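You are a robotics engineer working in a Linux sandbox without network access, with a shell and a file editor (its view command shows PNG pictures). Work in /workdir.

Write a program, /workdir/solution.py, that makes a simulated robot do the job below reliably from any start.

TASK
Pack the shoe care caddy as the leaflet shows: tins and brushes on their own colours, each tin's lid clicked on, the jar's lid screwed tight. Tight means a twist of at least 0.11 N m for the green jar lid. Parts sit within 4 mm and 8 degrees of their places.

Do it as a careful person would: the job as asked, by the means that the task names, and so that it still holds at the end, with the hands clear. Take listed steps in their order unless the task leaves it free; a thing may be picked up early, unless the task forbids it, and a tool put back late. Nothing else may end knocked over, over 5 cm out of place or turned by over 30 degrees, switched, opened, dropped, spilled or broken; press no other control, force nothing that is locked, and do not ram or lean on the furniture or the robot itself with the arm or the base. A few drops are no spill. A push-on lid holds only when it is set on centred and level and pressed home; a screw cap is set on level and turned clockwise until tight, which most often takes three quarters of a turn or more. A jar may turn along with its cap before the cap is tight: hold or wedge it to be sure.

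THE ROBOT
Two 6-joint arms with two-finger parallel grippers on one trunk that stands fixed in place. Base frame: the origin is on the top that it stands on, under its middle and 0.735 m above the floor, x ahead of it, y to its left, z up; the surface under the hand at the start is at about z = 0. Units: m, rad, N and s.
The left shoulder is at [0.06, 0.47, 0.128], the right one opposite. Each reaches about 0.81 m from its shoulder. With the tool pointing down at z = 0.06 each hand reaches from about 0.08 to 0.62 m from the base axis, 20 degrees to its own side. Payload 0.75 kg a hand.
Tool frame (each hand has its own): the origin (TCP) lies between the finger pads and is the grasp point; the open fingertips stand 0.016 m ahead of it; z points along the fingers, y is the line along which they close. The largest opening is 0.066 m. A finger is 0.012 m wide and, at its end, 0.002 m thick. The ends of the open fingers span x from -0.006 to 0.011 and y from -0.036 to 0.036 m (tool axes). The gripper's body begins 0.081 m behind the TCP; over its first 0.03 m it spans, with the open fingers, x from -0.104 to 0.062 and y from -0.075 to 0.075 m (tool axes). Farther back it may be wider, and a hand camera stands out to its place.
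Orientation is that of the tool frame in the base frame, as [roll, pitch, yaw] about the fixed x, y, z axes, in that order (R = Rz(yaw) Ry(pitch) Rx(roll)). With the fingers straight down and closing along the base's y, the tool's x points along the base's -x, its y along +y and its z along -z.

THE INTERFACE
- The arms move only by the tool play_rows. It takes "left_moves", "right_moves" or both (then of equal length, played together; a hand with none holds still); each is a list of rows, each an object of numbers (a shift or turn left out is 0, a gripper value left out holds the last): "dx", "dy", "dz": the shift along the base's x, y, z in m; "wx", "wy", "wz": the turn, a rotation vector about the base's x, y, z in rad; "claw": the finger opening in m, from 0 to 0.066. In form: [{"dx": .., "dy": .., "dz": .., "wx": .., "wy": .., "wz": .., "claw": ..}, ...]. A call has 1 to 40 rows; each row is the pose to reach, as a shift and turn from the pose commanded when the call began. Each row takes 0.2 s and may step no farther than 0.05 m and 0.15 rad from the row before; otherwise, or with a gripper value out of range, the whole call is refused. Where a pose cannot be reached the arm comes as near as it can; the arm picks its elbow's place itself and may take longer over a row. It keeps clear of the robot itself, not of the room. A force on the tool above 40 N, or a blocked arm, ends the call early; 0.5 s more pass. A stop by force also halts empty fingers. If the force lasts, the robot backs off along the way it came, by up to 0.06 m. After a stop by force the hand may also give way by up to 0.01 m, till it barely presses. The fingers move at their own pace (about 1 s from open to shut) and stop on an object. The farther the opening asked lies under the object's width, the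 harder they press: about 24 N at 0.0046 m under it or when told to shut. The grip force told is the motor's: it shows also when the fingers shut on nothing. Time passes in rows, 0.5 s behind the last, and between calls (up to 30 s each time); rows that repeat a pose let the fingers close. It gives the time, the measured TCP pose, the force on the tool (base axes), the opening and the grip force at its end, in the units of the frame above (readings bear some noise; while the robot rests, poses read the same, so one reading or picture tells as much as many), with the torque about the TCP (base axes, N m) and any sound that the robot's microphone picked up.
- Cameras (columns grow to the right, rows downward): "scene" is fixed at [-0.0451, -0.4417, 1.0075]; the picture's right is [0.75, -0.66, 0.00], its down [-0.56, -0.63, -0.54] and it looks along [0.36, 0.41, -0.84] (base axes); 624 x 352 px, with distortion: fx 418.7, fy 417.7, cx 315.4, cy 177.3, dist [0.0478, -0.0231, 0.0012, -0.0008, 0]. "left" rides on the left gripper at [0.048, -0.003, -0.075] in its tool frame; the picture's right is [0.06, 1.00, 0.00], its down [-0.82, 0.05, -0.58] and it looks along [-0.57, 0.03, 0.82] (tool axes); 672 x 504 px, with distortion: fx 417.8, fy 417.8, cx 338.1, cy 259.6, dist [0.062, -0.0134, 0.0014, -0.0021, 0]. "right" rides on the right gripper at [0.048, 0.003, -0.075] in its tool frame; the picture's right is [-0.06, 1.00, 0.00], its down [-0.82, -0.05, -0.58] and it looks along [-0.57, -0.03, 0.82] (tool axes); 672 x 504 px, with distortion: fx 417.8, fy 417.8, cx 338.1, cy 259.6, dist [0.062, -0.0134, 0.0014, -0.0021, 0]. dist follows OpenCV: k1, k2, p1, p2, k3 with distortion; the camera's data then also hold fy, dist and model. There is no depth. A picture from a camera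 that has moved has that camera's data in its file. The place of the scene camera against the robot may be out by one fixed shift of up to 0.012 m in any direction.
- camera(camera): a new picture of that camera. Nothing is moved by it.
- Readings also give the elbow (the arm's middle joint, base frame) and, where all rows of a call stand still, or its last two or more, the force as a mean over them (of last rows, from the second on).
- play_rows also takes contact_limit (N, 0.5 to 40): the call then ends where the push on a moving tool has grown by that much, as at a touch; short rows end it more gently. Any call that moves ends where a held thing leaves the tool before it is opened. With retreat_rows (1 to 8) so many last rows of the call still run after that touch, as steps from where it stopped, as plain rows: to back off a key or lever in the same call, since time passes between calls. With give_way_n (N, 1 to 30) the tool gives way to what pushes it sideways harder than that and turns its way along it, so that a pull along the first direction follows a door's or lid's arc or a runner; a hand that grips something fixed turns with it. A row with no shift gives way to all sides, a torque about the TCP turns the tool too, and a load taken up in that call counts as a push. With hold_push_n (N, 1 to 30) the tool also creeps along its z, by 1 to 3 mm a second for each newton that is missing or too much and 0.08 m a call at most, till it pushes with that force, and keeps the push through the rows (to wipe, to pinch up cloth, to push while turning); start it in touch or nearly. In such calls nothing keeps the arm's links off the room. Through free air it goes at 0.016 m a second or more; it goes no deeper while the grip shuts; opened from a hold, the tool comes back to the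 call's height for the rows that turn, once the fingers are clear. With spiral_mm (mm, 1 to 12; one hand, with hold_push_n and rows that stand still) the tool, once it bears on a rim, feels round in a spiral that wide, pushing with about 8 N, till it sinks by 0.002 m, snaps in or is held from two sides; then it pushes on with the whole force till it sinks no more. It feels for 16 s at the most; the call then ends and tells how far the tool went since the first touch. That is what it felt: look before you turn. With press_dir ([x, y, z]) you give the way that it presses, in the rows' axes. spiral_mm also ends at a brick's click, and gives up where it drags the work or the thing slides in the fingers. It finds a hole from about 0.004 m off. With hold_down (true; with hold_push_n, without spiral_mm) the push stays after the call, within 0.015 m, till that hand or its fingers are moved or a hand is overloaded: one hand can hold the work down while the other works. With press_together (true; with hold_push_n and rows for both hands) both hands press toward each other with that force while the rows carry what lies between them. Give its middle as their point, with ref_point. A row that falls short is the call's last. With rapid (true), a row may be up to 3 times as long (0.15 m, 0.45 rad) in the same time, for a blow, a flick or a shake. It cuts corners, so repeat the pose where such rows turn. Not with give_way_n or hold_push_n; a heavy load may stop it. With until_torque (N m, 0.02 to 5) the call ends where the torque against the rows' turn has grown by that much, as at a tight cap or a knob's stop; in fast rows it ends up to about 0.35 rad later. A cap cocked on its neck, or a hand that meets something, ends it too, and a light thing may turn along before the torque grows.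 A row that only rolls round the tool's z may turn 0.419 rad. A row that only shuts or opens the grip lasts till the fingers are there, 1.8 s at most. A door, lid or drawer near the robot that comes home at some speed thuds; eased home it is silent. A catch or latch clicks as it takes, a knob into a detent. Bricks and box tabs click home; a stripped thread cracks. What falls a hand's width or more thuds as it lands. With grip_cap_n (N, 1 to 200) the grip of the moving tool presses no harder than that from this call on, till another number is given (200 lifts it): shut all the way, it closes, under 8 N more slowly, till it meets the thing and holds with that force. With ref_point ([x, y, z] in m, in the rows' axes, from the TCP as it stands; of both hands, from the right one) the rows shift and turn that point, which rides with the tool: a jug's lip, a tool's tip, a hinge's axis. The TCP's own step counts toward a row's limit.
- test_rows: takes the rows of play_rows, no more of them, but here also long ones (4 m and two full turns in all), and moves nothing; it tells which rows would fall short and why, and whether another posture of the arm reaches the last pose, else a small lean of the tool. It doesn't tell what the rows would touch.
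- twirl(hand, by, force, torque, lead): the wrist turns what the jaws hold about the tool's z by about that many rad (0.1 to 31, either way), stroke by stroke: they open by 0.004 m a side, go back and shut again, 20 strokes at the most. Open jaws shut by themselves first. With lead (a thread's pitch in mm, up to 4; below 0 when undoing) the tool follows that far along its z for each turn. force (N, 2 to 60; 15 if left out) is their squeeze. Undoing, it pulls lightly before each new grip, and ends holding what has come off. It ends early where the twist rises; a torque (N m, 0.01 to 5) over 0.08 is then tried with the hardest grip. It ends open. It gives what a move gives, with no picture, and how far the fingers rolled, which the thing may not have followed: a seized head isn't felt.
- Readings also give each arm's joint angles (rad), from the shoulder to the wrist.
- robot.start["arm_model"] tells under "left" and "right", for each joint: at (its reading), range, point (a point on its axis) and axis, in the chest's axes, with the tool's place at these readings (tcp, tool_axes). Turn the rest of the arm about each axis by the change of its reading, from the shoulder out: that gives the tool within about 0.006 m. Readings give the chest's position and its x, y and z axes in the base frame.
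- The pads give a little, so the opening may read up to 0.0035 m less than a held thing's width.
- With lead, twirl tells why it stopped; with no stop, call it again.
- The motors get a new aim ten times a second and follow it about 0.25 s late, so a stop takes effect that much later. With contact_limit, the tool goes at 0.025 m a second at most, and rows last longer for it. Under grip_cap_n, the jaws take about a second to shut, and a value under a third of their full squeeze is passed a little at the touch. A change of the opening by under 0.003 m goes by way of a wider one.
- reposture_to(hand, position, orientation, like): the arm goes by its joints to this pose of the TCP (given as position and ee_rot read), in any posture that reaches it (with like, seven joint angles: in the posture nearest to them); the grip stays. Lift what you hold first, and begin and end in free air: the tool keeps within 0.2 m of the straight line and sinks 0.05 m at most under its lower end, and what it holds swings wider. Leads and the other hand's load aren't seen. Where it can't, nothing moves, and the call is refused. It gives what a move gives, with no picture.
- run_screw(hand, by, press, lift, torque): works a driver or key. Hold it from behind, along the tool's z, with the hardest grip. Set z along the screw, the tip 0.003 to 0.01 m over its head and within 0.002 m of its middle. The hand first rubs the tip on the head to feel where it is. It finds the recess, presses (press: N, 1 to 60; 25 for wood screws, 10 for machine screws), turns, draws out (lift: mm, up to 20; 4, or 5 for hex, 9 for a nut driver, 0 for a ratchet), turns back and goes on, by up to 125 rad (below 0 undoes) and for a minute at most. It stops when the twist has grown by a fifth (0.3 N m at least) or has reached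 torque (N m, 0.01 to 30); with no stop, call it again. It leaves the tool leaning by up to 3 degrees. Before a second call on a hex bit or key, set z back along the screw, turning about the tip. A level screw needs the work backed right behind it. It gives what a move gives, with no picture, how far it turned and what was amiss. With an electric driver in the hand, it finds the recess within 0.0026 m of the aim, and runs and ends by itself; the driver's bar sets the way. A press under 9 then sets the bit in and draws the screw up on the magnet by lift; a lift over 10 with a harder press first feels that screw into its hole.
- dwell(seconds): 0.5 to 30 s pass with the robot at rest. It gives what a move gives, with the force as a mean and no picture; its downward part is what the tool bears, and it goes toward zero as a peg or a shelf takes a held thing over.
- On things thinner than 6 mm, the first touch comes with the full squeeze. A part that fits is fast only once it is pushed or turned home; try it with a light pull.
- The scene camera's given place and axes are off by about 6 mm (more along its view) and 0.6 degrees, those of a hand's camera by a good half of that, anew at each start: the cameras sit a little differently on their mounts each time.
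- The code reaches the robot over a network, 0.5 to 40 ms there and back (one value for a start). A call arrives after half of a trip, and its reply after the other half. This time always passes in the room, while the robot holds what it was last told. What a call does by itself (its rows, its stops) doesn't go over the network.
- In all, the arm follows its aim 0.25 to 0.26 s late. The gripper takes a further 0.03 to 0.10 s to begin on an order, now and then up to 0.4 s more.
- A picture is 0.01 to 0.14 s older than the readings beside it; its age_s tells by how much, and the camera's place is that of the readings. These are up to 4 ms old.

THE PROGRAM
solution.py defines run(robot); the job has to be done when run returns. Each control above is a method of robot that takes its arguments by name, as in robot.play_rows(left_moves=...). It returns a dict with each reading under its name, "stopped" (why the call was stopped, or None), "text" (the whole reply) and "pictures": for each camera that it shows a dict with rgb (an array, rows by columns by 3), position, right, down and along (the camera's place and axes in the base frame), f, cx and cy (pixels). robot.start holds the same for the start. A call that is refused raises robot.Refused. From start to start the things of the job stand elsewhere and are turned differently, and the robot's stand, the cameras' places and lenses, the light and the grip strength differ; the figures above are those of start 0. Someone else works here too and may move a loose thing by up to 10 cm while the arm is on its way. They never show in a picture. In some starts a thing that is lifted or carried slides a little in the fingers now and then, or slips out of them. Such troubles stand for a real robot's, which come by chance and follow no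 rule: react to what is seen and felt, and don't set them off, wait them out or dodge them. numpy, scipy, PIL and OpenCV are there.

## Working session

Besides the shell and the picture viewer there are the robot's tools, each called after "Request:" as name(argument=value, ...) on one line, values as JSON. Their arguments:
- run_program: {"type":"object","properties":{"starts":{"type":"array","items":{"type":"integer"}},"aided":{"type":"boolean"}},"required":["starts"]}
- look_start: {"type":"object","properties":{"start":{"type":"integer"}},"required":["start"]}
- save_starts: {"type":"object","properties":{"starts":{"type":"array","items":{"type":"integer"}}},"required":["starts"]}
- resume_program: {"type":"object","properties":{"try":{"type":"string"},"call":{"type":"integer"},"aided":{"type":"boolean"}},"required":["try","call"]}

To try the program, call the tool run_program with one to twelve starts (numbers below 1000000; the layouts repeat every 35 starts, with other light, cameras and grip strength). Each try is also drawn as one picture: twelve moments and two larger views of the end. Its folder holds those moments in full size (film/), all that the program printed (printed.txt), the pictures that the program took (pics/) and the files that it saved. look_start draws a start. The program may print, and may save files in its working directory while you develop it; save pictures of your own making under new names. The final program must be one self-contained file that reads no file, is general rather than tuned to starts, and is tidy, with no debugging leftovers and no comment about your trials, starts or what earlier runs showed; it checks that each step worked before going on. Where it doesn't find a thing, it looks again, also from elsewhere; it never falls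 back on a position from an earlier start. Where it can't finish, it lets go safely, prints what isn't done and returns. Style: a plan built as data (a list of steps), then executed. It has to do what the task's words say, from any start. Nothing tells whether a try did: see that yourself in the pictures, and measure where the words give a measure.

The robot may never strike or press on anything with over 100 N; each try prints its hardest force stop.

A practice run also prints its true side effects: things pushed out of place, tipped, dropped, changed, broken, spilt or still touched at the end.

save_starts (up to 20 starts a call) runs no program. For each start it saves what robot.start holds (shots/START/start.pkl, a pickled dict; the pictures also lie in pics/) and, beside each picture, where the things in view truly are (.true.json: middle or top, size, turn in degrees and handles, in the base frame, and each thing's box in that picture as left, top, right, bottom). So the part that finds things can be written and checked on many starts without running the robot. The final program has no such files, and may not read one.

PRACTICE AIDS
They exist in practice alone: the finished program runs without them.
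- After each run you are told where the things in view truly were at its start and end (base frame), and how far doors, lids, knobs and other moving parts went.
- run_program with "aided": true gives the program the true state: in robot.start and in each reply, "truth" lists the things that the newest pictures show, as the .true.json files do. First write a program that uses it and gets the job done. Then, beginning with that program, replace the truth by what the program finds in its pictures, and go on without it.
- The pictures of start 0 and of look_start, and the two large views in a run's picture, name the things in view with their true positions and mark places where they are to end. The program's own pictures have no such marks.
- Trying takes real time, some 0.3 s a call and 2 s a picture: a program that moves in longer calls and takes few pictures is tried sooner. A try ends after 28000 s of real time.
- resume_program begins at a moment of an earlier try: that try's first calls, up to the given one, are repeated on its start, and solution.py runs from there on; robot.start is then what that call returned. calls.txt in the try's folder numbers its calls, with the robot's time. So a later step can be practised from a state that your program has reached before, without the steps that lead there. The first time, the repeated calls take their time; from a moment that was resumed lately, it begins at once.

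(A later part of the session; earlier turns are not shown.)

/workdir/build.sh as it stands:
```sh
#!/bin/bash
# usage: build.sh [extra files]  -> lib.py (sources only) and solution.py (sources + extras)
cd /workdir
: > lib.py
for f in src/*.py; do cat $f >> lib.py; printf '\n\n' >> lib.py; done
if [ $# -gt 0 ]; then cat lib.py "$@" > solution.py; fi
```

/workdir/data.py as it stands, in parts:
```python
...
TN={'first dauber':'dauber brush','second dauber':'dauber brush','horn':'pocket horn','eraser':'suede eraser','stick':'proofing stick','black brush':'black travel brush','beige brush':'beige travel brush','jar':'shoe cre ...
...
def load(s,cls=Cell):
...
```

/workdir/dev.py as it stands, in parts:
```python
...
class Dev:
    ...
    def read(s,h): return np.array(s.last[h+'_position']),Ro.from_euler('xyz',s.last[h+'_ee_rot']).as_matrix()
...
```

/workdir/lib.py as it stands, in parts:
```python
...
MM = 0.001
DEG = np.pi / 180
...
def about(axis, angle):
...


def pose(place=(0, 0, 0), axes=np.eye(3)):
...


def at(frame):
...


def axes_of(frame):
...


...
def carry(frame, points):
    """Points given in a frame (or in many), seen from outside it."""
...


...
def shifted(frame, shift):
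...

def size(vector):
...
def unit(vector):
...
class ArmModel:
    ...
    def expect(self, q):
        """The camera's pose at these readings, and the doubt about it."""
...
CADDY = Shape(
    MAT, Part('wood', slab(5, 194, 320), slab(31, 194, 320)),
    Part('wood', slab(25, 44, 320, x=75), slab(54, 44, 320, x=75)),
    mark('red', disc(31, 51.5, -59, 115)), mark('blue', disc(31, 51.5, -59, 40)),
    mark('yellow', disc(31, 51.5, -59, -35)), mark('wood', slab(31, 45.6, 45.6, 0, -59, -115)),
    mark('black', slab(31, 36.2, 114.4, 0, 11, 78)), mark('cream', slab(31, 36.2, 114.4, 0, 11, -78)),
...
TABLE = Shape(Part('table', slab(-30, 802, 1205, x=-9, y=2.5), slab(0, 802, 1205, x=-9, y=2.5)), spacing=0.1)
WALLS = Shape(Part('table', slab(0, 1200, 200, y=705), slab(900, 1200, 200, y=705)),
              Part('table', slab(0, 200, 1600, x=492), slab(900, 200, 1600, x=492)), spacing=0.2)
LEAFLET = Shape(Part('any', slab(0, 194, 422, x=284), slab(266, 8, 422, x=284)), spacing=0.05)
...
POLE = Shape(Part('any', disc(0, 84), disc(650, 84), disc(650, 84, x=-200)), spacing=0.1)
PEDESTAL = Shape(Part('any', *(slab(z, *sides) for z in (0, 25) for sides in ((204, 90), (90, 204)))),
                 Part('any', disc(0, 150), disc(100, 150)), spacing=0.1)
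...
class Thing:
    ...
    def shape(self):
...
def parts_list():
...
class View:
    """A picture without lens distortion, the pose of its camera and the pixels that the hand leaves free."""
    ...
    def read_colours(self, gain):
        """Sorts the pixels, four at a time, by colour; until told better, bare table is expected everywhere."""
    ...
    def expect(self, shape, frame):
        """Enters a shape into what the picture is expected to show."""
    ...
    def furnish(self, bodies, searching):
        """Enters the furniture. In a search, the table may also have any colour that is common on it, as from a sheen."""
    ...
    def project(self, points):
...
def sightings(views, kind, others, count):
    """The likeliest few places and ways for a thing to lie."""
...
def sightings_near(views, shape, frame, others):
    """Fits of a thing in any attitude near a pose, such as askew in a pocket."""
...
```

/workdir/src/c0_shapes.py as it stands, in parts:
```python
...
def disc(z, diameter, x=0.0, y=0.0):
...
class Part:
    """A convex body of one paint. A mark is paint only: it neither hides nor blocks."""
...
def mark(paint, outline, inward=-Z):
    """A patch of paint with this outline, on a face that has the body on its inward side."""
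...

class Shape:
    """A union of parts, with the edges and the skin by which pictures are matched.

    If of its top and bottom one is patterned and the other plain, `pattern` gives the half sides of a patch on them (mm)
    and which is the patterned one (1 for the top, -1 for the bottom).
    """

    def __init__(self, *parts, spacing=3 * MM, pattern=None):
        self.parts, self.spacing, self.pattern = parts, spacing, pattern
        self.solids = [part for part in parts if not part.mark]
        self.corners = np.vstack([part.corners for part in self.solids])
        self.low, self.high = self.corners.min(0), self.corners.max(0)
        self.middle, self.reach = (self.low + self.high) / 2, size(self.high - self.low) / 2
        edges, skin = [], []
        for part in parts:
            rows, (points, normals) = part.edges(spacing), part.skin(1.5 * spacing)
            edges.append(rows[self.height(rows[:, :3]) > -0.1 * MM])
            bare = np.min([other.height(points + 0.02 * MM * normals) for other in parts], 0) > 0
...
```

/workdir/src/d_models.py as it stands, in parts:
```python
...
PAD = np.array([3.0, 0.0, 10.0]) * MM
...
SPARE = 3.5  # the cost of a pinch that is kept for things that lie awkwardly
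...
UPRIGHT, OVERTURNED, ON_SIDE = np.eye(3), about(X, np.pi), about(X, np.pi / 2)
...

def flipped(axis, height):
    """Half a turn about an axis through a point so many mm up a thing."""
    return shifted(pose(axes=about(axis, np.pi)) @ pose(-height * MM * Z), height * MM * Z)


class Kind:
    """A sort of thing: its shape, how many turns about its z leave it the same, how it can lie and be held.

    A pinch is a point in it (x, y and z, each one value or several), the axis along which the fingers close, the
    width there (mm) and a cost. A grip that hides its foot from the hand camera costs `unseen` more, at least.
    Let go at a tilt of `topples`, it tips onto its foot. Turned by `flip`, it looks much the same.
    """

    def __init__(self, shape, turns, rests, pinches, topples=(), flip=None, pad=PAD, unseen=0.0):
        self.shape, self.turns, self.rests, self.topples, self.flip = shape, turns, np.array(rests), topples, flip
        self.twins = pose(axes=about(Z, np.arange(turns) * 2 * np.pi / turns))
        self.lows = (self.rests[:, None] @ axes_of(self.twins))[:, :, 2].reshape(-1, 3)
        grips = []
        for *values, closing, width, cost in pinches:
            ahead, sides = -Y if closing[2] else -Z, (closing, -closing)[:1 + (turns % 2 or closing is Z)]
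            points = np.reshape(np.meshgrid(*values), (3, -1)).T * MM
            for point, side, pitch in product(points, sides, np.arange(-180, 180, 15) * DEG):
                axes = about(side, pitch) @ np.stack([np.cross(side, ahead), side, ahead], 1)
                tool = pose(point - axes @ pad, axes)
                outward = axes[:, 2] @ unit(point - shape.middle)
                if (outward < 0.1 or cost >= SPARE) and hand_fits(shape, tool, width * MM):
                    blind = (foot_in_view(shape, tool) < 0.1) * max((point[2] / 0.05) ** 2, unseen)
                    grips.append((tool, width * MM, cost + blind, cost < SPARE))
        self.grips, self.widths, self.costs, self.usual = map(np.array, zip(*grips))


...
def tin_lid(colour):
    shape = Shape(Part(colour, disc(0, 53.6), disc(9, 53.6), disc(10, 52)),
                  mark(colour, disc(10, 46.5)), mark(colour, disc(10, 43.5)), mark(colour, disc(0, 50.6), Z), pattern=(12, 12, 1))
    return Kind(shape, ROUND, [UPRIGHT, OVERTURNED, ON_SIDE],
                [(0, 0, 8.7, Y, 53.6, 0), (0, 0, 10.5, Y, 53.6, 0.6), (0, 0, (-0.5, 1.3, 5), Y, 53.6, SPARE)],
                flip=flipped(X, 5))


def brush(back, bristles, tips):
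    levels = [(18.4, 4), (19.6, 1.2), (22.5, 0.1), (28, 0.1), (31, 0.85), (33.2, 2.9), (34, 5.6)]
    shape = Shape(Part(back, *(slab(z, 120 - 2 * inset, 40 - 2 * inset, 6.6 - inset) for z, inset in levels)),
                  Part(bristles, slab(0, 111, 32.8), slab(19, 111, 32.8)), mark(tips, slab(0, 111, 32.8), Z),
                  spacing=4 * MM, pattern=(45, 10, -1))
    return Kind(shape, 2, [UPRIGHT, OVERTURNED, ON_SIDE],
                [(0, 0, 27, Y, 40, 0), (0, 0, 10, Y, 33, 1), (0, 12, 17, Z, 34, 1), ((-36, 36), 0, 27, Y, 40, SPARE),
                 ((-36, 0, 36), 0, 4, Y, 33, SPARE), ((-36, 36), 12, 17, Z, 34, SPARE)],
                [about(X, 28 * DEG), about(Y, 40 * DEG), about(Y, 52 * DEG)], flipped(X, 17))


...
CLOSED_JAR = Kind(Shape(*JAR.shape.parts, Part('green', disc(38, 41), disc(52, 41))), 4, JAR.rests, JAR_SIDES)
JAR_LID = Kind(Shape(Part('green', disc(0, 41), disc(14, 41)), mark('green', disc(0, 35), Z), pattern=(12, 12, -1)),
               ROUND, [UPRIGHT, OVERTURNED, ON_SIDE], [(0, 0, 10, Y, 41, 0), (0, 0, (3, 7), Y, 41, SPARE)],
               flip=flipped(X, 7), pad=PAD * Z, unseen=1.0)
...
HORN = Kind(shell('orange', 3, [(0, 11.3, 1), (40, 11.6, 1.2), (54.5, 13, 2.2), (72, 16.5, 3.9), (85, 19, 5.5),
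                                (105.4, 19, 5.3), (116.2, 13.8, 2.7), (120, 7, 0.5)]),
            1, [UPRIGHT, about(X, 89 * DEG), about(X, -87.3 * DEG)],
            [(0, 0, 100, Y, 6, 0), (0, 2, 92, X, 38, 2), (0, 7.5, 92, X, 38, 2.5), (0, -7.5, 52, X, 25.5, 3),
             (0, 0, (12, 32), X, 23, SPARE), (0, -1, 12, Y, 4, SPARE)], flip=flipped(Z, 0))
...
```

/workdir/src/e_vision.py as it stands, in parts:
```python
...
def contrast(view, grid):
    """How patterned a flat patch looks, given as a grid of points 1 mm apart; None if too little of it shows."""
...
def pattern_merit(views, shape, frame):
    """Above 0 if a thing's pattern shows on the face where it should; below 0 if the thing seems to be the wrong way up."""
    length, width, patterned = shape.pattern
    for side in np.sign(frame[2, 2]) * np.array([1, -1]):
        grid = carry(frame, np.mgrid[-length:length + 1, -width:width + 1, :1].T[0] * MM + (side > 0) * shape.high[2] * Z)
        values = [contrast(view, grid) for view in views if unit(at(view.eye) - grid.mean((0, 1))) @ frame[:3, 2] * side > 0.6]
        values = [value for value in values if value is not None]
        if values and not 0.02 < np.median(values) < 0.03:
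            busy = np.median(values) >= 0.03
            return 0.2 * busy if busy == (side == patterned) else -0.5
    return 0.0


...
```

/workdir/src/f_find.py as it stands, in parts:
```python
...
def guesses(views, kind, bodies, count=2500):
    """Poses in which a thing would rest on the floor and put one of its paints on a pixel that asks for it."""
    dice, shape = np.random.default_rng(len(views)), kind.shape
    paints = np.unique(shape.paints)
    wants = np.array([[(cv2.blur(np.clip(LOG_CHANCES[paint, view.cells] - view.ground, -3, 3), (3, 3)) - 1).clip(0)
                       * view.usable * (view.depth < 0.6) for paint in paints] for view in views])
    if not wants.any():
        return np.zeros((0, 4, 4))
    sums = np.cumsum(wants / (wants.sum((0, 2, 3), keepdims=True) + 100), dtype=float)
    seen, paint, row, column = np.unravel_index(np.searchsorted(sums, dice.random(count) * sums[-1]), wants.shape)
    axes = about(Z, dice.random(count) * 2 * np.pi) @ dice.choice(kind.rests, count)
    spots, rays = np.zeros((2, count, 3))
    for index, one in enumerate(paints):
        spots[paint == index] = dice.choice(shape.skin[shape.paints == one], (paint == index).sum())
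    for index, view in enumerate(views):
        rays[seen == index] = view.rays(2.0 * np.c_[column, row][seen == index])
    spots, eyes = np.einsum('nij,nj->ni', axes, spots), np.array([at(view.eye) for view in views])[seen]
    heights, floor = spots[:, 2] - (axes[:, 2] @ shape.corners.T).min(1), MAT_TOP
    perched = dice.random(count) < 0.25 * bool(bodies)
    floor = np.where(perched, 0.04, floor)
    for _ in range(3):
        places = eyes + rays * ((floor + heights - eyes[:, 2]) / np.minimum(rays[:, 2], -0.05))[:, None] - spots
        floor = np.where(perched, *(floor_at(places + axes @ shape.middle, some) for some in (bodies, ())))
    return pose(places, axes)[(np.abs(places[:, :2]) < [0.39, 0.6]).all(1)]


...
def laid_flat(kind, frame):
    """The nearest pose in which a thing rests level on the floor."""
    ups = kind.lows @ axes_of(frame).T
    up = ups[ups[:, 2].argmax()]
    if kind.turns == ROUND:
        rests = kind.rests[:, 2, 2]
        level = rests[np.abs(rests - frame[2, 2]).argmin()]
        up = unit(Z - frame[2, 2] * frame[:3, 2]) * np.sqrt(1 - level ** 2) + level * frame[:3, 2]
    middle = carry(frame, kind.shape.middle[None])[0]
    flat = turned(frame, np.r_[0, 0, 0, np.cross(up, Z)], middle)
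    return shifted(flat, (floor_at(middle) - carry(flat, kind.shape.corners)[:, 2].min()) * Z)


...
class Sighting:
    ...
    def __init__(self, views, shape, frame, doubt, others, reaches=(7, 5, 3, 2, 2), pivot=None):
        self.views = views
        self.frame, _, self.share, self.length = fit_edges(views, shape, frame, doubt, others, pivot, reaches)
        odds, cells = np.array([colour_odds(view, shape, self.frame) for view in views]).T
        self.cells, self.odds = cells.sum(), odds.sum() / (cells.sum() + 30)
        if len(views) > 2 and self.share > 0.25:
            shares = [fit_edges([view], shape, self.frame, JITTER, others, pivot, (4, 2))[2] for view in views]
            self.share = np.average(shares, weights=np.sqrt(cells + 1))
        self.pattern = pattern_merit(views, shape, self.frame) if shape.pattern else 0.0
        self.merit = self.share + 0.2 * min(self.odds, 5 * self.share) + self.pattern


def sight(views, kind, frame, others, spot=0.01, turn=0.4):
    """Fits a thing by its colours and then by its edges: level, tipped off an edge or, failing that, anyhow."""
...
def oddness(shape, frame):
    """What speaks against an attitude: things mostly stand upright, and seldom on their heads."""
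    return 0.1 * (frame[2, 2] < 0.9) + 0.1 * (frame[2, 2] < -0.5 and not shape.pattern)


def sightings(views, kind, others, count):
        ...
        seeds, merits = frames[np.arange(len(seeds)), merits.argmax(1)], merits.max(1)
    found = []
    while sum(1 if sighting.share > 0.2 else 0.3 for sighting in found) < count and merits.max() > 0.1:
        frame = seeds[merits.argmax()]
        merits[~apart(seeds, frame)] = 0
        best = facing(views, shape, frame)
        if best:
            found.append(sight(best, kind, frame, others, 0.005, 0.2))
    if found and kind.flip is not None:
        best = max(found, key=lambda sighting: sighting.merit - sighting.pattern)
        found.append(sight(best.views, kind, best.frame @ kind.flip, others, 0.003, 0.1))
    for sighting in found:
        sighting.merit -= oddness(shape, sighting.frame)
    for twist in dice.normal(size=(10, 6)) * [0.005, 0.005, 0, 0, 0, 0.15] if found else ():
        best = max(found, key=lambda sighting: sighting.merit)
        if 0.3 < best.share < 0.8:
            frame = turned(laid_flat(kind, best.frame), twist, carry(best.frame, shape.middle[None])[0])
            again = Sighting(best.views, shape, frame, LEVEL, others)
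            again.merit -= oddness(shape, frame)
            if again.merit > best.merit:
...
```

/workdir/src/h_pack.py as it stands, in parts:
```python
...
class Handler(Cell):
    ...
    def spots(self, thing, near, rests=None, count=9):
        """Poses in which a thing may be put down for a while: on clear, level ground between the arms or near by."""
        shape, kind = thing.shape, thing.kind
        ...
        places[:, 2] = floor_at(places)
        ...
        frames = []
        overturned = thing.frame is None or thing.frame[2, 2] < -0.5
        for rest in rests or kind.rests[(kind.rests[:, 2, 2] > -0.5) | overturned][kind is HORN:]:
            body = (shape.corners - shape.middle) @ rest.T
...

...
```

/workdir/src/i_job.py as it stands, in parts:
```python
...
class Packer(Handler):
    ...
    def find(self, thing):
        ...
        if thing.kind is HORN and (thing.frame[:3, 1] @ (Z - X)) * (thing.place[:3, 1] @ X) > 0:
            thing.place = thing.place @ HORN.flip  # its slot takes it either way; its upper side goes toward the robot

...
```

View /workdir/runs/040_start40/film.png

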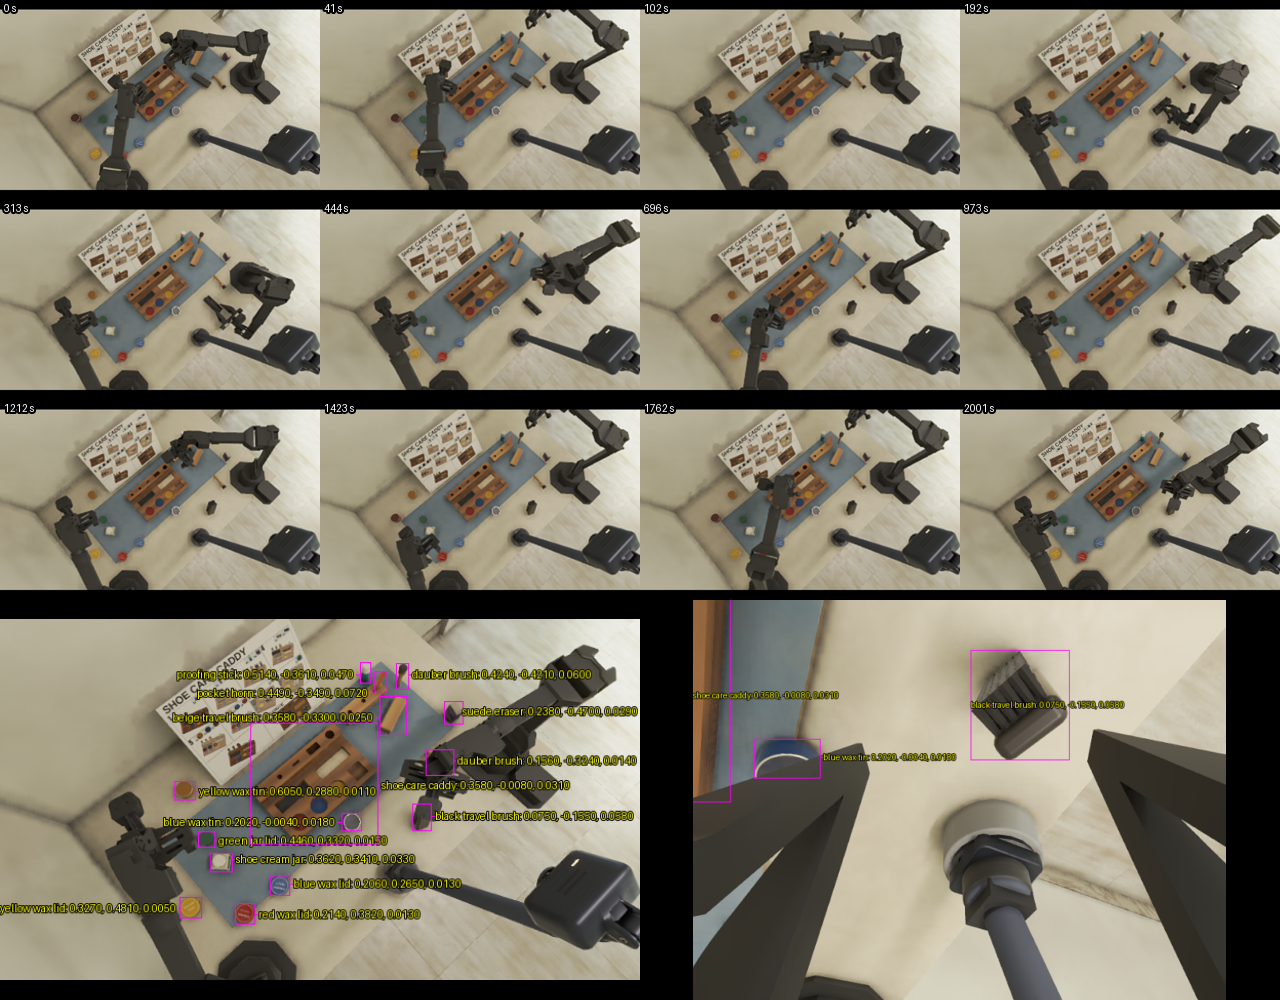

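```bash
cd /workdir && cat > u2.py <<'E'
# replay saved searches for brushes
from data import *
import glob,time
lib.note=lambda *a:None
def loadall(f):
    out=[]
    with open(f,'rb') as h:
        while True:
            try: out.append(pickle.load(h))
            except EOFError: return out
def mkview(d):
    V=View.__new__(View); V.rgb=cv2.imdecode(np.frombuffer(d['png'],np.uint8),1); V.focus,V.centre,V.eye=d['focus'],d['centre'],d['eye']
    V.size=np.array(V.rgb.shape[1::-1]); V.free=np.unpackbits(d['free'])[:V.size.prod()].reshape(V.rgb.shape[:2]).astype(bool); V.read_colours(d['gain']); return V
THINGS=parts_list(); BY={t.name:t for t in THINGS}
def scene(S):
    feet=[f*[1,1,0] for f in S['feet']]
    fur=[(s,np.eye(4)) for s in(TABLE,WALLS,LEAFLET,CADDY)]+[(POLE,pose(np.mean(feet,0)-.06*X))]+[(PEDESTAL,pose(f)) for f in feet]
    st=[(BY[n].shape,f) for n,f,_ in S['things'] if f is not None]
    vs=[mkview(d) for d in S['views']]
    for V in vs:
        V.furnish(fur,True)
        for s,f in st: V.expect(s,f)
    return vs,[(LEAFLET,np.eye(4)),(CADDY,pose(-.5*MM*Z))]+st
def cases(runs):
    for f in sorted(f for r in runs for f in glob.glob('runs/%s/searches.pkl'%r)):
        for S in loadall(f):
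            for n,fr,last in S['things']:
                if fr is None and 'brush' in n and len(S['views'])<8:
                    t=[t for t in S['truth'] or [] if t['name']==TN[n]]
                    yield f.split('/')[1],S,n,last,(t[0] if t else None)
if __name__=='__main__':
    part=int(sys.argv[1])
    for i,(run,S,n,last,t) in enumerate(cases(sys.argv[2:])):
        if i%2!=part: continue
        vs,oth=scene(S); k=BY[n].kind; t0=time.time()
        found=sightings(vs,k,oth,3)+sightings_near(vs,k.shape,last,oth)
        found.sort(key=lambda s:-s.merit); txt=''
        tl=lambda s:np.arccos(s.frame[2,2].clip(-1,1))/DEG
        shown=[]
        for s in found:
            if any(abs(tl(s)-x)<20 for x in shown) or len(shown)>2: continue
            shown.append(tl(s))
            e=size(carry(s.frame,k.shape.middle[None])[0]-np.array(t['centre'])+S['off'])*1e3 if t else -1
            txt+=' | %3.0f m%.2f sh%.2f od%.1f p%.1f e%.0f'%(tl(s),s.merit,s.share,s.odds,s.pattern,e)
        print(run[-7:],S['calls'],n[:5],len(vs),'true',t and t['tilt'],'BAD' if t and (not shown or abs(shown[0]-t['tilt'])>20) else '',txt,flush=True)
E
cat > u2.sh <<'E'
#!/bin/bash
export OMP_NUM_THREADS=1 OPENBLAS_NUM_THREADS=1
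python3 u2.py 0 "$@" >/tmp/a.txt 2>&1 & python3 u2.py 1 "$@" >/tmp/b.txt 2>&1; wait; cat /tmp/a.txt /tmp/b.txt | sort -k1,1 -k2,2n
E
chmod +x u2.sh; ./build.sh; time ./u2.sh '040_*'
```

```text
start35 74 black 2 true 81   |  81 m1.05 sh0.92 od1.1 p0.0 e3 | 178 m0.74 sh0.62 od0.6 p0.2 e10 | 118 m0.41 sh0.30 od0.5 p0.2 e8
start35 96 black 2 true 0   |   1 m1.03 sh0.89 od0.7 p0.0 e1 |  21 m0.53 sh0.55 od0.4 p0.0 e5 | 161 m0.30 sh0.42 od0.4 p0.0 e203
start35 135 beige 2 true 81   |  81 m1.15 sh0.85 od2.0 p0.0 e1 |   0 m0.30 sh0.61 od0.9 p-0.5 e3
start35 158 beige 2 true 0   |   0 m1.20 sh0.84 od1.8 p0.0 e1 |  23 m0.64 sh0.47 od1.4 p0.0 e8 | 151 m-0.10 sh0.27 od-0.9 p0.0 e10
start36 74 black 2 true 81   |  80 m0.93 sh0.87 od1.3 p0.0 e1 | 180 m0.76 sh0.56 od0.5 p0.2 e4
start36 96 black 2 true 0   |   0 m1.03 sh0.92 od0.6 p0.0 e0 | 180 m-0.02 sh0.50 od0.4 p-0.5 e2
start36 146 beige 2 true 81   |  80 m1.09 sh0.84 od1.8 p0.0 e1 |  57 m0.70 sh0.55 od1.3 p0.0 e3
start36 168 beige 2 true 0   |   0 m1.08 sh0.74 od1.7 p0.0 e0 |  87 m0.54 sh0.55 od0.5 p0.0 e3 | 149 m0.12 sh0.23 od-0.5 p0.2 e16
start37 74 black 2 true 81 BAD  | 180 m0.77 sh0.58 od0.5 p0.2 e4 |  71 m0.49 sh0.58 od0.0 p0.0 e13 |  96 m0.32 sh0.36 od0.3 p0.0 e8
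start37 120 black 2 true 81   |  80 m0.97 sh0.93 od1.2 p0.0 e2 |   0 m0.08 sh0.51 od0.4 p-0.5 e10 |  44 m-0.22 sh0.31 od0.4 p-0.5 e11
start37 145 black 2 true 0   |   0 m1.12 sh0.94 od0.9 p0.0 e0 | 178 m0.30 sh0.88 od0.6 p-0.5 e3
start37 187 beige 2 true 81   |  80 m1.21 sh0.89 od2.1 p0.0 e1 |   0 m0.40 sh0.72 od0.9 p-0.5 e3
start37 210 beige 2 true 0   |   0 m1.23 sh0.80 od2.7 p0.0 e3 |  26 m0.94 sh0.61 od2.1 p0.0 e10 | 179 m-0.49 sh0.41 od-1.5 p-0.5 e4
start38 72 black 2 true 81   |  81 m0.72 sh0.71 od0.5 p0.0 e4 | 116 m0.51 sh0.48 od0.7 p0.0 e6 |   0 m0.46 sh0.42 od0.2 p0.0 e217
start38 97 black 2 true 81   |  81 m1.03 sh0.95 od1.4 p0.0 e2 | 180 m0.62 sh0.34 od0.9 p0.2 e3 |   0 m0.30 sh0.64 od0.8 p-0.5 e4
start38 121 black 2 true 0   |   5 m0.84 sh0.78 od0.8 p0.0 e3 | 152 m0.55 sh0.50 od1.2 p0.0 e326 |  90 m0.51 sh0.35 od1.3 p0.0 e303
start38 169 beige 2 true 81   |  90 m0.79 sh0.68 od1.0 p0.0 e5 |  70 m0.63 sh0.51 od1.1 p0.0 e3 |   0 m0.21 sh0.60 od0.6 p-0.5 e4
start38 196 beige 2 true 81   |  80 m0.85 sh0.84 od1.0 p0.0 e1 |   0 m-0.08 sh0.39 od0.1 p-0.5 e6 |  34 m-0.25 sh0.32 od0.2 p-0.5 e29
start38 221 beige 2 true 0   |   0 m1.21 sh0.83 od1.9 p0.0 e0 |  21 m0.53 sh0.38 od1.3 p0.0 e6 |  94 m0.16 sh0.21 od0.3 p0.0 e12
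start39 74 black 2 true 81 BAD  | 179 m0.77 sh0.60 od0.8 p0.2 e8 |  64 m0.55 sh0.59 od0.3 p0.0 e6 |  90 m0.36 sh0.46 od0.0 p0.0 e198
start39 124 black 2 true 81 BAD  | 177 m0.84 sh0.77 od0.3 p0.2 e1 |  90 m0.18 sh0.26 od0.1 p0.0 e3 |   0 m-0.04 sh0.41 od0.2 p-0.5 e13
start39 196 black 2 true 0   |   5 m0.59 sh0.65 od0.2 p0.0 e4 | 180 m0.38 sh0.40 od0.4 p0.0 e330 |  90 m0.15 sh0.15 od0.5 p0.0 e291
start39 288 beige 2 true 81   |  81 m0.89 sh0.74 od1.3 p0.0 e2
start39 313 beige 2 true 0   |   0 m1.02 sh0.81 od1.1 p0.0 e1 |  23 m0.62 sh0.55 od0.9 p0.0 e2 |  90 m0.48 sh0.49 od0.5 p0.0 e12
start40 74 black 2 true 81 BAD  | 180 m0.96 sh0.70 od0.8 p0.2 e5 |  85 m0.78 sh0.74 od0.7 p0.0 e3 |   0 m0.23 sh0.54 od1.0 p-0.5 e3
start40 114 black 2 true 81 BAD  | 164 m1.02 sh0.79 od1.1 p0.2 e2 |  90 m0.50 sh0.33 od1.3 p0.0 e259 |   0 m0.29 sh0.61 od0.9 p-0.5 e4
start40 135 black 2 true 81   |  88 m0.84 sh0.80 od1.2 p0.0 e3 |  31 m0.10 sh0.48 od1.1 p-0.5 e6
start40 156 black 2 true 81   |  79 m0.96 sh0.89 od0.8 p0.0 e4 | 134 m0.52 sh0.36 od0.8 p0.2 e12 |  32 m0.02 sh0.42 od1.0 p-0.5 e9
start40 180 black 2 true 77   |  90 m0.80 sh0.84 od0.3 p0.0 e246 |   0 m0.47 sh0.37 od0.5 p0.0 e130 |  56 m-0.38 sh0.30 od-0.4 p-0.5 e18
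start40 303 black 2 true 77 BAD  |   0 m0.46 sh0.40 od0.3 p0.0 e149 |  90 m0.39 sh0.40 od0.4 p0.0 e270 |  57 m-0.43 sh0.25 od-0.4 p-0.5 e17
start40 427 black 2 true 77 BAD  | 180 m0.67 sh0.41 od0.8 p0.2 e104 |   1 m0.48 sh0.31 od0.8 p0.0 e260 |  88 m0.39 sh0.39 od0.5 p0.0 e7
start40 546 black 2 true 77 BAD  | 180 m0.68 sh0.42 od0.8 p0.2 e110 |   0 m0.51 sh0.41 od0.5 p0.0 e147 |  89 m0.33 sh0.35 od0.4 p0.0 e9
start40 669 black 2 true 77 BAD  | 180 m0.72 sh0.46 od0.8 p0.2 e99 | 155 m0.63 sh0.45 od0.9 p0.2 e114 |  90 m0.48 sh0.29 od1.4 p0.0 e261
start41 74 black 2 true 81 BAD  | 180 m1.01 sh0.76 od0.8 p0.2 e5 |  69 m0.43 sh0.51 od0.1 p0.0 e11 |   0 m0.41 sh0.69 od1.1 p-0.5 e4
start41 95 black 2 true 81   |  90 m0.61 sh0.37 od1.7 p0.0 e200 | 180 m0.44 sh0.32 od1.1 p0.0 e238 | 151 m0.32 sh0.27 od1.2 p0.0 e211
start41 126 black 2 true 0   |   0 m0.74 sh0.51 od1.1 p0.0 e188 |  90 m0.34 sh0.22 od1.8 p0.0 e204 |  67 m0.27 sh0.23 od1.8 p0.0 e196
start41 172 beige 2 true 81   |  84 m1.03 sh0.74 od2.0 p0.0 e2
start41 194 beige 2 true 0   |   0 m0.97 sh0.79 od0.9 p0.0 e1 |  83 m0.61 sh0.74 od0.4 p0.0 e8 | 176 m-0.05 sh0.17 od-1.6 p0.2 e170
start42 80 black 2 true 81 BAD  | 180 m0.88 sh0.71 od0.3 p0.2 e4 | 109 m0.83 sh0.56 od0.9 p0.2 e6 |  78 m0.43 sh0.57 od0.3 p0.0 e8
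start42 121 black 2 true 81 BAD  | 180 m0.69 sh0.51 od0.4 p0.2 e5 |  90 m0.46 sh0.46 od0.5 p0.0 e5 | 113 m0.24 sh0.23 od0.1 p0.2 e20
start42 146 black 2 true 81   |  81 m1.00 sh0.94 od1.3 p0.0 e1 | 162 m0.73 sh0.56 od0.8 p0.2 e8 |  34 m0.11 sh0.56 od0.8 p-0.5 e18
start42 172 black 2 true 0   |   0 m0.92 sh0.89 od0.2 p0.0 e1 | 149 m0.35 sh0.37 od-0.1 p0.2 e4 | 180 m0.03 sh0.21 od-0.4 p0.0 e252
start42 212 beige 2 true 81   |  80 m0.80 sh0.79 od1.0 p0.0 e1 | 156 m0.35 sh0.31 od0.2 p0.2 e11 |  33 m0.28 sh0.39 od0.4 p0.0 e16
start42 238 beige 2 true 0   |   0 m1.04 sh0.80 od1.2 p0.0 e1 |  23 m0.84 sh0.68 od1.3 p0.0 e4 |  90 m0.27 sh0.36 od0.1 p0.0 e8
start42 254 beige 2 true 0   |   0 m1.01 sh0.83 od0.9 p0.0 e1 |  90 m0.59 sh0.54 od0.8 p0.0 e4 | 143 m-0.08 sh0.16 od-0.2 p0.0 e14
real	0m28.944s
user	0m51.473s
sys	0m0.617s
```

```bash
cd /workdir && python3 - <<'E'
import re
def sub(f,a,b):
    s=open(f).read(); assert s.count(a)==1,(f,a,s.count(a)); open(f,'w').write(s.replace(a,b))
sub('src/c0_shapes.py','''class Shape:
    """A union of parts, with the edges and the skin by which pictures are matched.

    If of its top and bottom one is patterned and the other plain, `pattern` gives the half sides of a patch on them (mm)
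    and which is the patterned one (1 for the top, -1 for the bottom).
    """

    def __init__(self, *parts, spacing=3 * MM, pattern=None):
        self.parts, self.spacing, self.pattern = parts, spacing, pattern
''','''def patch(patterned, middle, *halves):
    """A piece of a face with these half sides: a grid of points 1 mm apart, its normal, and whether it is patterned."""
    along, across = (np.linspace(-half, half, 2 * int(size(half)) + 1) for half in halves)
    return (middle + along + across[:, None]) * MM, unit(np.cross(*halves)), patterned


class Shape:
    """A union of parts, with the edges and the skin by which pictures are matched. Its patches tell which side is up."""

    def __init__(self, *parts, spacing=3 * MM, patches=()):
        self.parts, self.spacing, self.patches = parts, spacing, patches
''')
sub('src/e_vision.py','''    length, width, patterned = shape.pattern
    for side in np.sign(frame[2, 2]) * np.array([1, -1]):
        grid = carry(frame, np.mgrid[-length:length + 1, -width:width + 1, :1].T[0] * MM + (side > 0) * shape.high[2] * Z)
        values = [contrast(view, grid) for view in views if unit(at(view.eye) - grid.mean((0, 1))) @ frame[:3, 2] * side > 0.6]
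        values = [value for value in values if value is not None]
        if values and not 0.02 < np.median(values) < 0.03:
            busy = np.median(values) >= 0.03
            return 0.2 * busy if busy == (side == patterned) else -0.5
    return 0.0
''','''    merit = 0.0
    for grid, normal, patterned in shape.patches:
        grid, normal = carry(frame, grid), axes_of(frame) @ normal
        values = [contrast(view, grid) for view in views
                  if normal[2] > 0.25 and unit(at(view.eye) - grid.mean((0, 1))) @ normal > 0.6]
        values = [value for value in values if value is not None]
        if values and not 0.02 < np.median(values) < 0.03:
            if patterned != (np.median(values) >= 0.03):
                return -0.5
            merit = max(merit, 0.2 * patterned)
    return merit
''')
sub('src/f_find.py',"pattern_merit(views, shape, self.frame) if shape.pattern else 0.0","pattern_merit(views, shape, self.frame)")
sub('src/f_find.py',"not shape.pattern)","not shape.patches)")
sub('src/f_find.py','''    if found and kind.flip is not None:
        best = max(found, key=lambda sighting: sighting.merit - sighting.pattern)
        found.append(sight(best.views, kind, best.frame @ kind.flip, others, 0.003, 0.1))
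''','''    if found:
        best = max(found, key=lambda sighting: sighting.merit - sighting.pattern)
        for flip in kind.flips:
            frame = best.frame @ flip
            found.append(sight(best.views, kind, laid_flat(kind, frame) if kind.flips[1:] else frame, others, 0.003, 0.1))
''')
f='src/d_models.py'
sub(f,'''def flipped(axis, height):
    """Half a turn about an axis through a point so many mm up a thing."""
    return shifted(pose(axes=about(axis, np.pi)) @ pose(-height * MM * Z), height * MM * Z)
''','''def flipped(axis, height, angle=180):
    """A turn by so many degrees about an axis through a point so many mm up a thing."""
    return shifted(pose(axes=about(axis, angle * DEG)) @ pose(-height * MM * Z), height * MM * Z)
''')
sub(f,'''    Let go at a tilt of `topples`, it tips onto its foot. Turned by `flip`, it looks much the same.
    """

    def __init__(self, shape, turns, rests, pinches, topples=(), flip=None, pad=PAD, unseen=0.0):
        self.shape, self.turns, self.rests, self.topples, self.flip = shape, turns, np.array(rests), topples, flip
''','''    It is put down in its `rests`, but may also be found in its `perches`. Let go at a tilt of `topples`, it tips onto
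    its foot. Turned by one of its `flips`, it looks much the same.
    """

    def __init__(self, shape, turns, rests, pinches, perches=(), topples=(), flips=(), pad=PAD, unseen=0.0):
        self.shape, self.turns, self.topples, self.flips = shape, turns, topples, flips
        self.rests, self.attitudes = np.array(rests), np.array([*rests, *perches])
''')
sub(f,"self.lows = (self.rests[:, None]","self.lows = (self.attitudes[:, None]")
s=open(f).read(); s=re.sub(r'flip=(flipped\([^)]*\))',r'flips=[\1]',s); open(f,'w').write(s)
sub(f,'''mark(colour, disc(0, 50.6), Z), pattern=(12, 12, 1))''','''mark(colour, disc(0, 50.6), Z),
                  patches=[patch(True, 10 * Z, 12 * X, 12 * Y), patch(False, 0 * Z, 12 * X, -12 * Y)])''')
sub(f,'''JAR_LID = Kind(Shape(Part('green', disc(0, 41), disc(14, 41)), mark('green', disc(0, 35), Z), pattern=(12, 12, -1)),''','''JAR_LID = Kind(Shape(Part('green', disc(0, 41), disc(14, 41)), mark('green', disc(0, 35), Z),
                     patches=[patch(False, 14 * Z, 12 * X, 12 * Y), patch(True, 0 * Z, 12 * X, -12 * Y)]),''')
sub(f,'''    shape = Shape(Part(back,''','''    tufts = [patch(True, side * middle, 45 * X, side * 5 * across)
             for side in (1, -1) for middle, across in ((8 * Y, -side * Y), (16.4 * Y + side * 9 * Z, -Z))]
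    shape = Shape(Part(back,''')
sub(f,'''spacing=4 * MM, pattern=(45, 10, -1))
    return Kind(shape, 2, [UPRIGHT, OVERTURNED, ON_SIDE],''','''spacing=4 * MM, patches=[patch(False, 34 * Z, 45 * X, 10 * Y), *tufts])
    return Kind(shape, 2, [UPRIGHT, OVERTURNED, about(X, 81 * DEG)],''')
sub(f,'''                [about(X, 28 * DEG), about(Y, 40 * DEG), about(Y, 52 * DEG)], flipped(X, 17))''','''                [about(Y, 77 * DEG)], [about(X, 28 * DEG), about(Y, 40 * DEG), about(Y, 52 * DEG)],
                [flipped(X, 17, angle) for angle in (90, 180, 270)])''')
sub(f,'''            1, [UPRIGHT, about(X, 89 * DEG), about(X, -87.3 * DEG)],''','''            1, [about(X, 89 * DEG), about(X, -87.3 * DEG)],''')
sub(f,'''(0, -1, 12, Y, 4, SPARE)], flips''','''(0, -1, 12, Y, 4, SPARE)], [UPRIGHT], flips''')
sub('src/h_pack.py',"| overturned][kind is HORN:]:","| overturned]:")
sub('src/i_job.py',"HORN.flip ","HORN.flips[0] ")
sub('src/f_find.py',"dice.choice(kind.rests, count)","dice.choice(kind.attitudes, count)")
sub('src/f_find.py',"rests = kind.rests[:, 2, 2]","rests = kind.attitudes[:, 2, 2]")
E
grep -n "rests\|\.flip" src/*.py | cut -c1-170; ./build.sh; time ./u2.sh '040_*'
```

```text
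src/d_models.py:72:    It is put down in its `rests`, but may also be found in its `perches`. Let go at a tilt of `topples`, it tips onto
src/d_models.py:76:    def __init__(self, shape, turns, rests, pinches, perches=(), topples=(), flips=(), pad=PAD, unseen=0.0):
src/d_models.py:77:        self.shape, self.turns, self.topples, self.flips = shape, turns, topples, flips
src/d_models.py:78:        self.rests, self.attitudes = np.array(rests), np.array([*rests, *perches])
src/d_models.py:133:CLOSED_JAR = Kind(Shape(*JAR.shape.parts, Part('green', disc(38, 41), disc(52, 41))), 4, JAR.rests, JAR_SIDES)
src/f_find.py:57:    """The nearest pose in which a thing rests level on the floor."""
src/f_find.py:61:        rests = kind.attitudes[:, 2, 2]
src/f_find.py:62:        level = rests[np.abs(rests - frame[2, 2]).argmin()]
src/f_find.py:157:        for flip in kind.flips:
src/f_find.py:159:            found.append(sight(best.views, kind, laid_flat(kind, frame) if kind.flips[1:] else frame, others, 0.003, 0.1))
src/h_pack.py:61:        rests = [(nudge(free.frame, miss), SEATED), (nudge(frame, misfit(thing, frame, thing.home) * [1, 1, 0, 1, 1, 1]), SEATED)]
src/h_pack.py:63:        rests = [(frame, LEVEL), (nudge(frame, change * [1, 1, 0, 0, 0, 1]), LEVEL), (laid_flat(thing.kind, free.frame), LEVEL)]
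src/h_pack.py:65:    return max([Sighting(views, shape, *rest, others, CLOSE) for rest in rests] + [free],
src/h_pack.py:95:    def spots(self, thing, near, rests=None, count=9):
src/h_pack.py:107:        for rest in rests or kind.rests[(kind.rests[:, 2, 2] > -0.5) | overturned]:
src/h_pack.py:364:        for rests, height in ((None, 0), (None, 0.005), (askew, 0), (askew, 0.01), (askew, 0.025)):
src/h_pack.py:365:            spots = shifted(self.spots(thing, at(arm.tool()), rests), height * Z)
src/i_job.py:23:            thing.place = thing.place @ HORN.flips[0]  # its slot takes it either way; its upper side goes toward the robot
start35 74 black 2 true 81   |  81 m1.25 sh0.92 od1.1 p0.2 e3 | 178 m0.75 sh0.63 od0.6 p0.2 e9 |   0 m0.18 sh0.56 od0.6 p-0.5 e3
start35 96 black 2 true 0   |   0 m1.00 sh0.87 od0.7 p0.0 e1 |  21 m0.73 sh0.55 od0.4 p0.2 e5 |  81 m0.61 sh0.54 od-0.1 p0.2 e2
start35 135 beige 2 true 81   |  81 m1.35 sh0.85 od2.0 p0.2 e1 |  25 m0.50 sh0.40 od1.0 p0.0 e15 | 180 m0.40 sh0.28 od0.1 p0.2 e13
start35 158 beige 2 true 0   |   0 m1.20 sh0.84 od1.8 p0.0 e1 |  23 m0.84 sh0.47 od1.4 p0.2 e8 |  51 m0.65 sh0.43 od1.1 p0.2 e10
start36 74 black 2 true 81   |  81 m1.19 sh0.83 od1.3 p0.2 e1 | 111 m0.72 sh0.59 od0.7 p0.2 e12 | 180 m0.71 sh0.51 od0.5 p0.2 e4
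start36 96 black 2 true 0   |   0 m0.94 sh0.83 od0.5 p0.0 e2 |  81 m0.77 sh0.74 od-0.4 p0.2 e3 | 177 m0.07 sh0.70 od0.4 p-0.5 e5
start36 146 beige 2 true 81   |  80 m1.29 sh0.84 od1.8 p0.2 e1 |  57 m0.90 sh0.55 od1.3 p0.2 e3 | 179 m0.52 sh0.53 od-0.6 p0.2 e13
start36 168 beige 2 true 0   |   0 m1.08 sh0.73 od1.7 p0.0 e0 |  41 m0.50 sh0.47 od1.2 p0.0 e7 |  81 m0.47 sh0.49 od0.4 p0.0 e202
start37 74 black 2 true 81   |  81 m1.07 sh0.90 od0.4 p0.2 e1 | 180 m0.79 sh0.60 od0.5 p0.2 e4 |   0 m0.14 sh0.56 od0.4 p-0.5 e4
start37 120 black 2 true 81   |  81 m1.24 sh0.90 od1.2 p0.2 e1 | 174 m0.76 sh0.64 od0.6 p0.2 e10 |  13 m0.07 sh0.56 od0.6 p-0.5 e4
start37 145 black 2 true 0   |   0 m1.13 sh0.95 od0.9 p0.0 e1 |  79 m0.47 sh0.40 od-0.2 p0.2 e6 | 177 m0.22 sh0.80 od0.6 p-0.5 e3
start37 187 beige 2 true 81   |  80 m1.41 sh0.89 od2.1 p0.2 e1 | 180 m0.72 sh0.63 od-0.1 p0.2 e4 |   0 m0.41 sh0.73 od0.9 p-0.5 e3
start37 210 beige 2 true 0   |   0 m1.24 sh0.80 od2.7 p0.0 e3 |  26 m1.14 sh0.61 od2.1 p0.2 e10 |  81 m0.37 sh0.67 od1.5 p-0.5 e3
start38 72 black 2 true 81   |  81 m1.04 sh0.82 od0.6 p0.2 e1 | 116 m0.71 sh0.48 od0.7 p0.2 e6 | 177 m0.70 sh0.60 od0.5 p0.2 e4
start38 97 black 2 true 81   |  81 m1.33 sh0.95 od1.4 p0.2 e1 | 165 m0.89 sh0.70 od1.0 p0.2 e10 |   0 m0.26 sh0.60 od0.8 p-0.5 e3
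start38 121 black 2 true 0   |   5 m0.84 sh0.78 od0.8 p0.0 e3 |  81 m0.52 sh0.35 od1.4 p0.0 e304 | 180 m0.50 sh0.41 od0.9 p0.0 e305
start38 169 beige 2 true 81   |  81 m1.15 sh0.81 od1.2 p0.2 e1 | 180 m0.39 sh0.38 od-0.4 p0.2 e6 |   0 m0.07 sh0.46 od0.5 p-0.5 e3
start38 196 beige 2 true 81   |  81 m1.15 sh0.84 od1.0 p0.2 e1 | 152 m0.21 sh0.28 od-0.3 p0.2 e16 |  10 m0.03 sh0.57 od0.3 p-0.5 e10
start38 221 beige 2 true 0   |   0 m1.21 sh0.83 od1.9 p0.0 e0 |  49 m0.69 sh0.40 od1.5 p0.2 e11 |  21 m0.53 sh0.38 od1.3 p0.0 e6
start39 74 black 2 true 81 BAD  | 179 m0.77 sh0.60 od0.8 p0.2 e8 |  64 m0.75 sh0.59 od0.3 p0.2 e6 |  38 m0.03 sh0.47 od0.8 p-0.5 e14
start39 124 black 2 true 81   |  81 m0.83 sh0.66 od0.3 p0.2 e1 | 180 m0.82 sh0.64 od0.4 p0.2 e3 |  58 m0.33 sh0.29 od0.7 p0.0 e360
start39 196 black 2 true 0   |   0 m0.78 sh0.55 od1.1 p0.0 e327 |  81 m0.50 sh0.39 od1.0 p0.0 e310 | 180 m0.43 sh0.39 od0.7 p0.0 e312
start39 288 beige 2 true 81   |  81 m1.14 sh0.79 od1.3 p0.2 e1 | 148 m0.38 sh0.31 od0.4 p0.2 e9 |   0 m-0.10 sh0.42 od-0.1 p-0.5 e5
start39 313 beige 2 true 0   |   0 m1.02 sh0.81 od1.1 p0.0 e1 |  23 m0.62 sh0.55 od0.9 p0.0 e2 |  54 m0.19 sh0.29 od0.5 p0.0 e29
start40 74 black 2 true 81   |  81 m1.14 sh0.89 od0.7 p0.2 e1 | 180 m0.97 sh0.72 od0.8 p0.2 e5 |  18 m0.03 sh0.51 od0.6 p-0.5 e10
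start40 114 black 2 true 81   |  81 m1.21 sh0.87 od1.2 p0.2 e3 | 172 m1.06 sh0.87 od1.0 p0.2 e2 |   0 m0.29 sh0.61 od0.9 p-0.5 e4
start40 135 black 2 true 81   |  81 m1.20 sh0.87 od1.2 p0.2 e1 | 180 m0.99 sh0.70 od0.9 p0.2 e5 |  16 m0.21 sh0.61 od1.0 p-0.5 e9
start40 156 black 2 true 81 BAD  |   0 m0.66 sh0.39 od1.4 p0.0 e259 |  81 m0.49 sh0.33 od1.3 p0.0 e253 | 180 m0.41 sh0.39 od0.6 p0.0 e254
start40 180 black 2 true 77 BAD  |  10 m0.74 sh0.71 od0.7 p0.0 e269 | 179 m0.60 sh0.35 od0.7 p0.2 e114 |  81 m0.40 sh0.41 od0.5 p0.0 e271
start40 303 black 2 true 77   |  77 m0.84 sh0.89 od0.3 p0.0 e0 |  57 m-0.43 sh0.25 od-0.4 p-0.5 e17
start40 427 black 2 true 77 BAD  |  13 m0.56 sh0.39 od1.3 p0.0 e259 |  81 m0.54 sh0.39 od1.3 p0.0 e258 | 180 m0.35 sh0.23 od1.2 p0.0 e267
start40 546 black 2 true 77 BAD  | 180 m0.80 sh0.50 od1.0 p0.2 e93 | 156 m0.69 sh0.49 od1.0 p0.2 e110 |  81 m0.53 sh0.36 od0.3 p0.2 e104
start40 669 black 2 true 77   |  81 m0.73 sh0.73 od0.5 p0.0 e268 |   0 m0.34 sh0.29 od0.3 p0.0 e265 | 159 m0.08 sh0.24 od0.2 p0.0 e262
start41 74 black 2 true 81   |  81 m1.09 sh0.89 od0.5 p0.2 e1 | 180 m1.00 sh0.74 od0.8 p0.2 e4 |   0 m0.40 sh0.68 od1.1 p-0.5 e4
start41 95 black 2 true 81   |  79 m0.60 sh0.38 od1.6 p0.0 e204 |  29 m0.52 sh0.36 od1.9 p0.0 e196 | 179 m0.34 sh0.37 od0.4 p0.0 e193
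start41 126 black 2 true 0   |   7 m0.65 sh0.60 od0.8 p0.0 e6 | 141 m0.62 sh0.35 od1.4 p0.2 e211 |  82 m0.57 sh0.38 od1.4 p0.0 e195
start41 172 beige 2 true 81   |  81 m1.37 sh0.86 od2.0 p0.2 e1 | 179 m0.42 sh0.38 od-0.3 p0.2 e5 |   1 m0.11 sh0.50 od0.5 p-0.5 e3
start41 194 beige 2 true 0   |   0 m0.98 sh0.79 od0.9 p0.0 e1 |  68 m0.45 sh0.57 od0.4 p0.0 e10 | 179 m-0.32 sh0.57 od-1.4 p-0.5 e1
start42 80 black 2 true 81 BAD  | 180 m0.88 sh0.71 od0.3 p0.2 e4 |  81 m0.85 sh0.63 od0.6 p0.2 e1 | 109 m0.83 sh0.56 od0.9 p0.2 e6
start42 121 black 2 true 81   |  81 m1.12 sh0.91 od0.5 p0.2 e2 | 173 m0.69 sh0.65 od0.2 p0.2 e1 | 103 m0.42 sh0.37 od0.3 p0.2 e19
start42 146 black 2 true 81   |  81 m1.27 sh0.91 od1.3 p0.2 e1 | 180 m0.48 sh0.30 od0.4 p0.2 e3 |  34 m0.11 sh0.56 od0.8 p-0.5 e18
start42 172 black 2 true 0   |   0 m0.92 sh0.89 od0.2 p0.0 e1 |  81 m0.38 sh0.56 od-0.4 p0.0 e10 | 180 m-0.11 sh0.51 od-0.1 p-0.5 e2
start42 212 beige 2 true 81   |  81 m1.08 sh0.76 od1.1 p0.2 e1 |  25 m0.38 sh0.27 od0.0 p0.2 e22 | 180 m0.28 sh0.24 od-0.3 p0.2 e6
start42 238 beige 2 true 0   |   0 m1.04 sh0.80 od1.2 p0.0 e1 |  23 m1.04 sh0.68 od1.3 p0.2 e4 |  81 m0.43 sh0.24 od0.4 p0.2 e11
start42 254 beige 2 true 0   |   0 m1.00 sh0.82 od0.9 p0.0 e1 |  66 m0.52 sh0.51 od0.1 p0.2 e10 | 133 m-0.18 sh0.52 od0.0 p-0.5 e16
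real	0m31.696s
user	0m58.479s
sys	0m0.553s
```

```bash
cd /workdir && cat > u3.py <<'E'
from u2 import *
tiles=[]
for i,(run,S,n,last,t) in enumerate(cases(sys.argv[1:])):
    if not t or t['tilt']!=81 or n[1]!='l': continue
    vs,oth=scene(S); k=BY[n].kind
    found=[s for s in sightings(vs,k,oth,3)+sightings_near(vs,k.shape,last,oth) if size(carry(s.frame,k.shape.middle[None])[0]-np.array(t['centre'])+S['off'])<.012]
    over=[s for s in found if s.frame[2,2]<-.9]
    if not over: continue
    s=max(over,key=lambda s:s.merit); txt=''
    for V in s.views:
        g=carry(s.frame,np.mgrid[-65:65:.4,-25:25:.4,:1].T[0]*MM); px=V.project(g.reshape(-1,3))[0].reshape(*g.shape[:2],2)
        im=(cv2.remap(V.rgb,np.float32(px),None,cv2.INTER_CUBIC)[...,::-1]*2.).clip(0,255).astype(np.uint8); tiles.append(im)
        txt+=' |'+' '.join('%.3f'%(contrast(V,carry(s.frame,patch(True,y*Y,45*X,w*Y)[0])) or -1) for y,w in((-9,4),(-8,5),(0,10),(8,5),(9,4)))
    print(run,S['calls'],txt)
tiles+=[0*tiles[0]]*(-len(tiles)%4)
cv2.imwrite('v/u3.png',np.vstack([np.hstack(tiles[i:i+4]) for i in range(0,len(tiles),4)]))
E
OMP_NUM_THREADS=2 python3 u3.py '040_*'
```

```text
040_start35 74  |0.162 0.168 0.143 0.073 0.056 |0.071 0.080 0.091 0.099 0.112
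040_start36 74  |0.273 0.277 0.219 0.103 0.103 |0.115 0.122 0.104 0.050 0.034
040_start37 74  |0.161 0.166 0.141 0.077 0.068 |0.104 0.112 0.098 0.078 0.114
040_start37 120  |0.317 0.322 0.272 0.095 0.080 |0.130 0.138 0.120 0.062 0.048
040_start38 72  |0.135 0.141 0.134 0.066 0.063 |0.097 0.102 0.100 0.049 0.057
040_start38 97  |0.066 0.109 0.137 0.109 0.103 |0.080 0.082 0.209 0.247 0.246
040_start39 74  |0.071 0.074 0.090 0.093 0.114 |0.138 0.141 0.116 0.075 0.055
040_start39 124  |0.030 0.032 0.128 0.125 0.119 |0.131 0.114 0.305 0.408 0.406
040_start40 74  |0.086 0.095 0.095 0.059 0.066 |0.109 0.112 0.124 0.069 0.073
040_start40 114  |0.255 0.262 0.195 0.124 0.103 |0.135 0.138 0.121 0.023 0.015
040_start40 135  |0.107 0.115 0.127 0.050 0.056 |0.151 0.149 0.126 0.023 0.017
040_start41 74  |0.015 0.020 0.113 0.129 0.125 |0.117 0.106 0.133 0.106 0.100
040_start42 80  |0.099 0.105 0.089 0.032 0.029 |0.059 0.065 0.100 0.069 0.080
040_start42 121  |0.053 0.059 0.096 0.089 0.085 |0.094 0.092 0.178 0.205 0.204
040_start42 146  |0.210 0.212 0.165 0.140 0.128 |0.109 0.109 0.101 0.036 0.028
```

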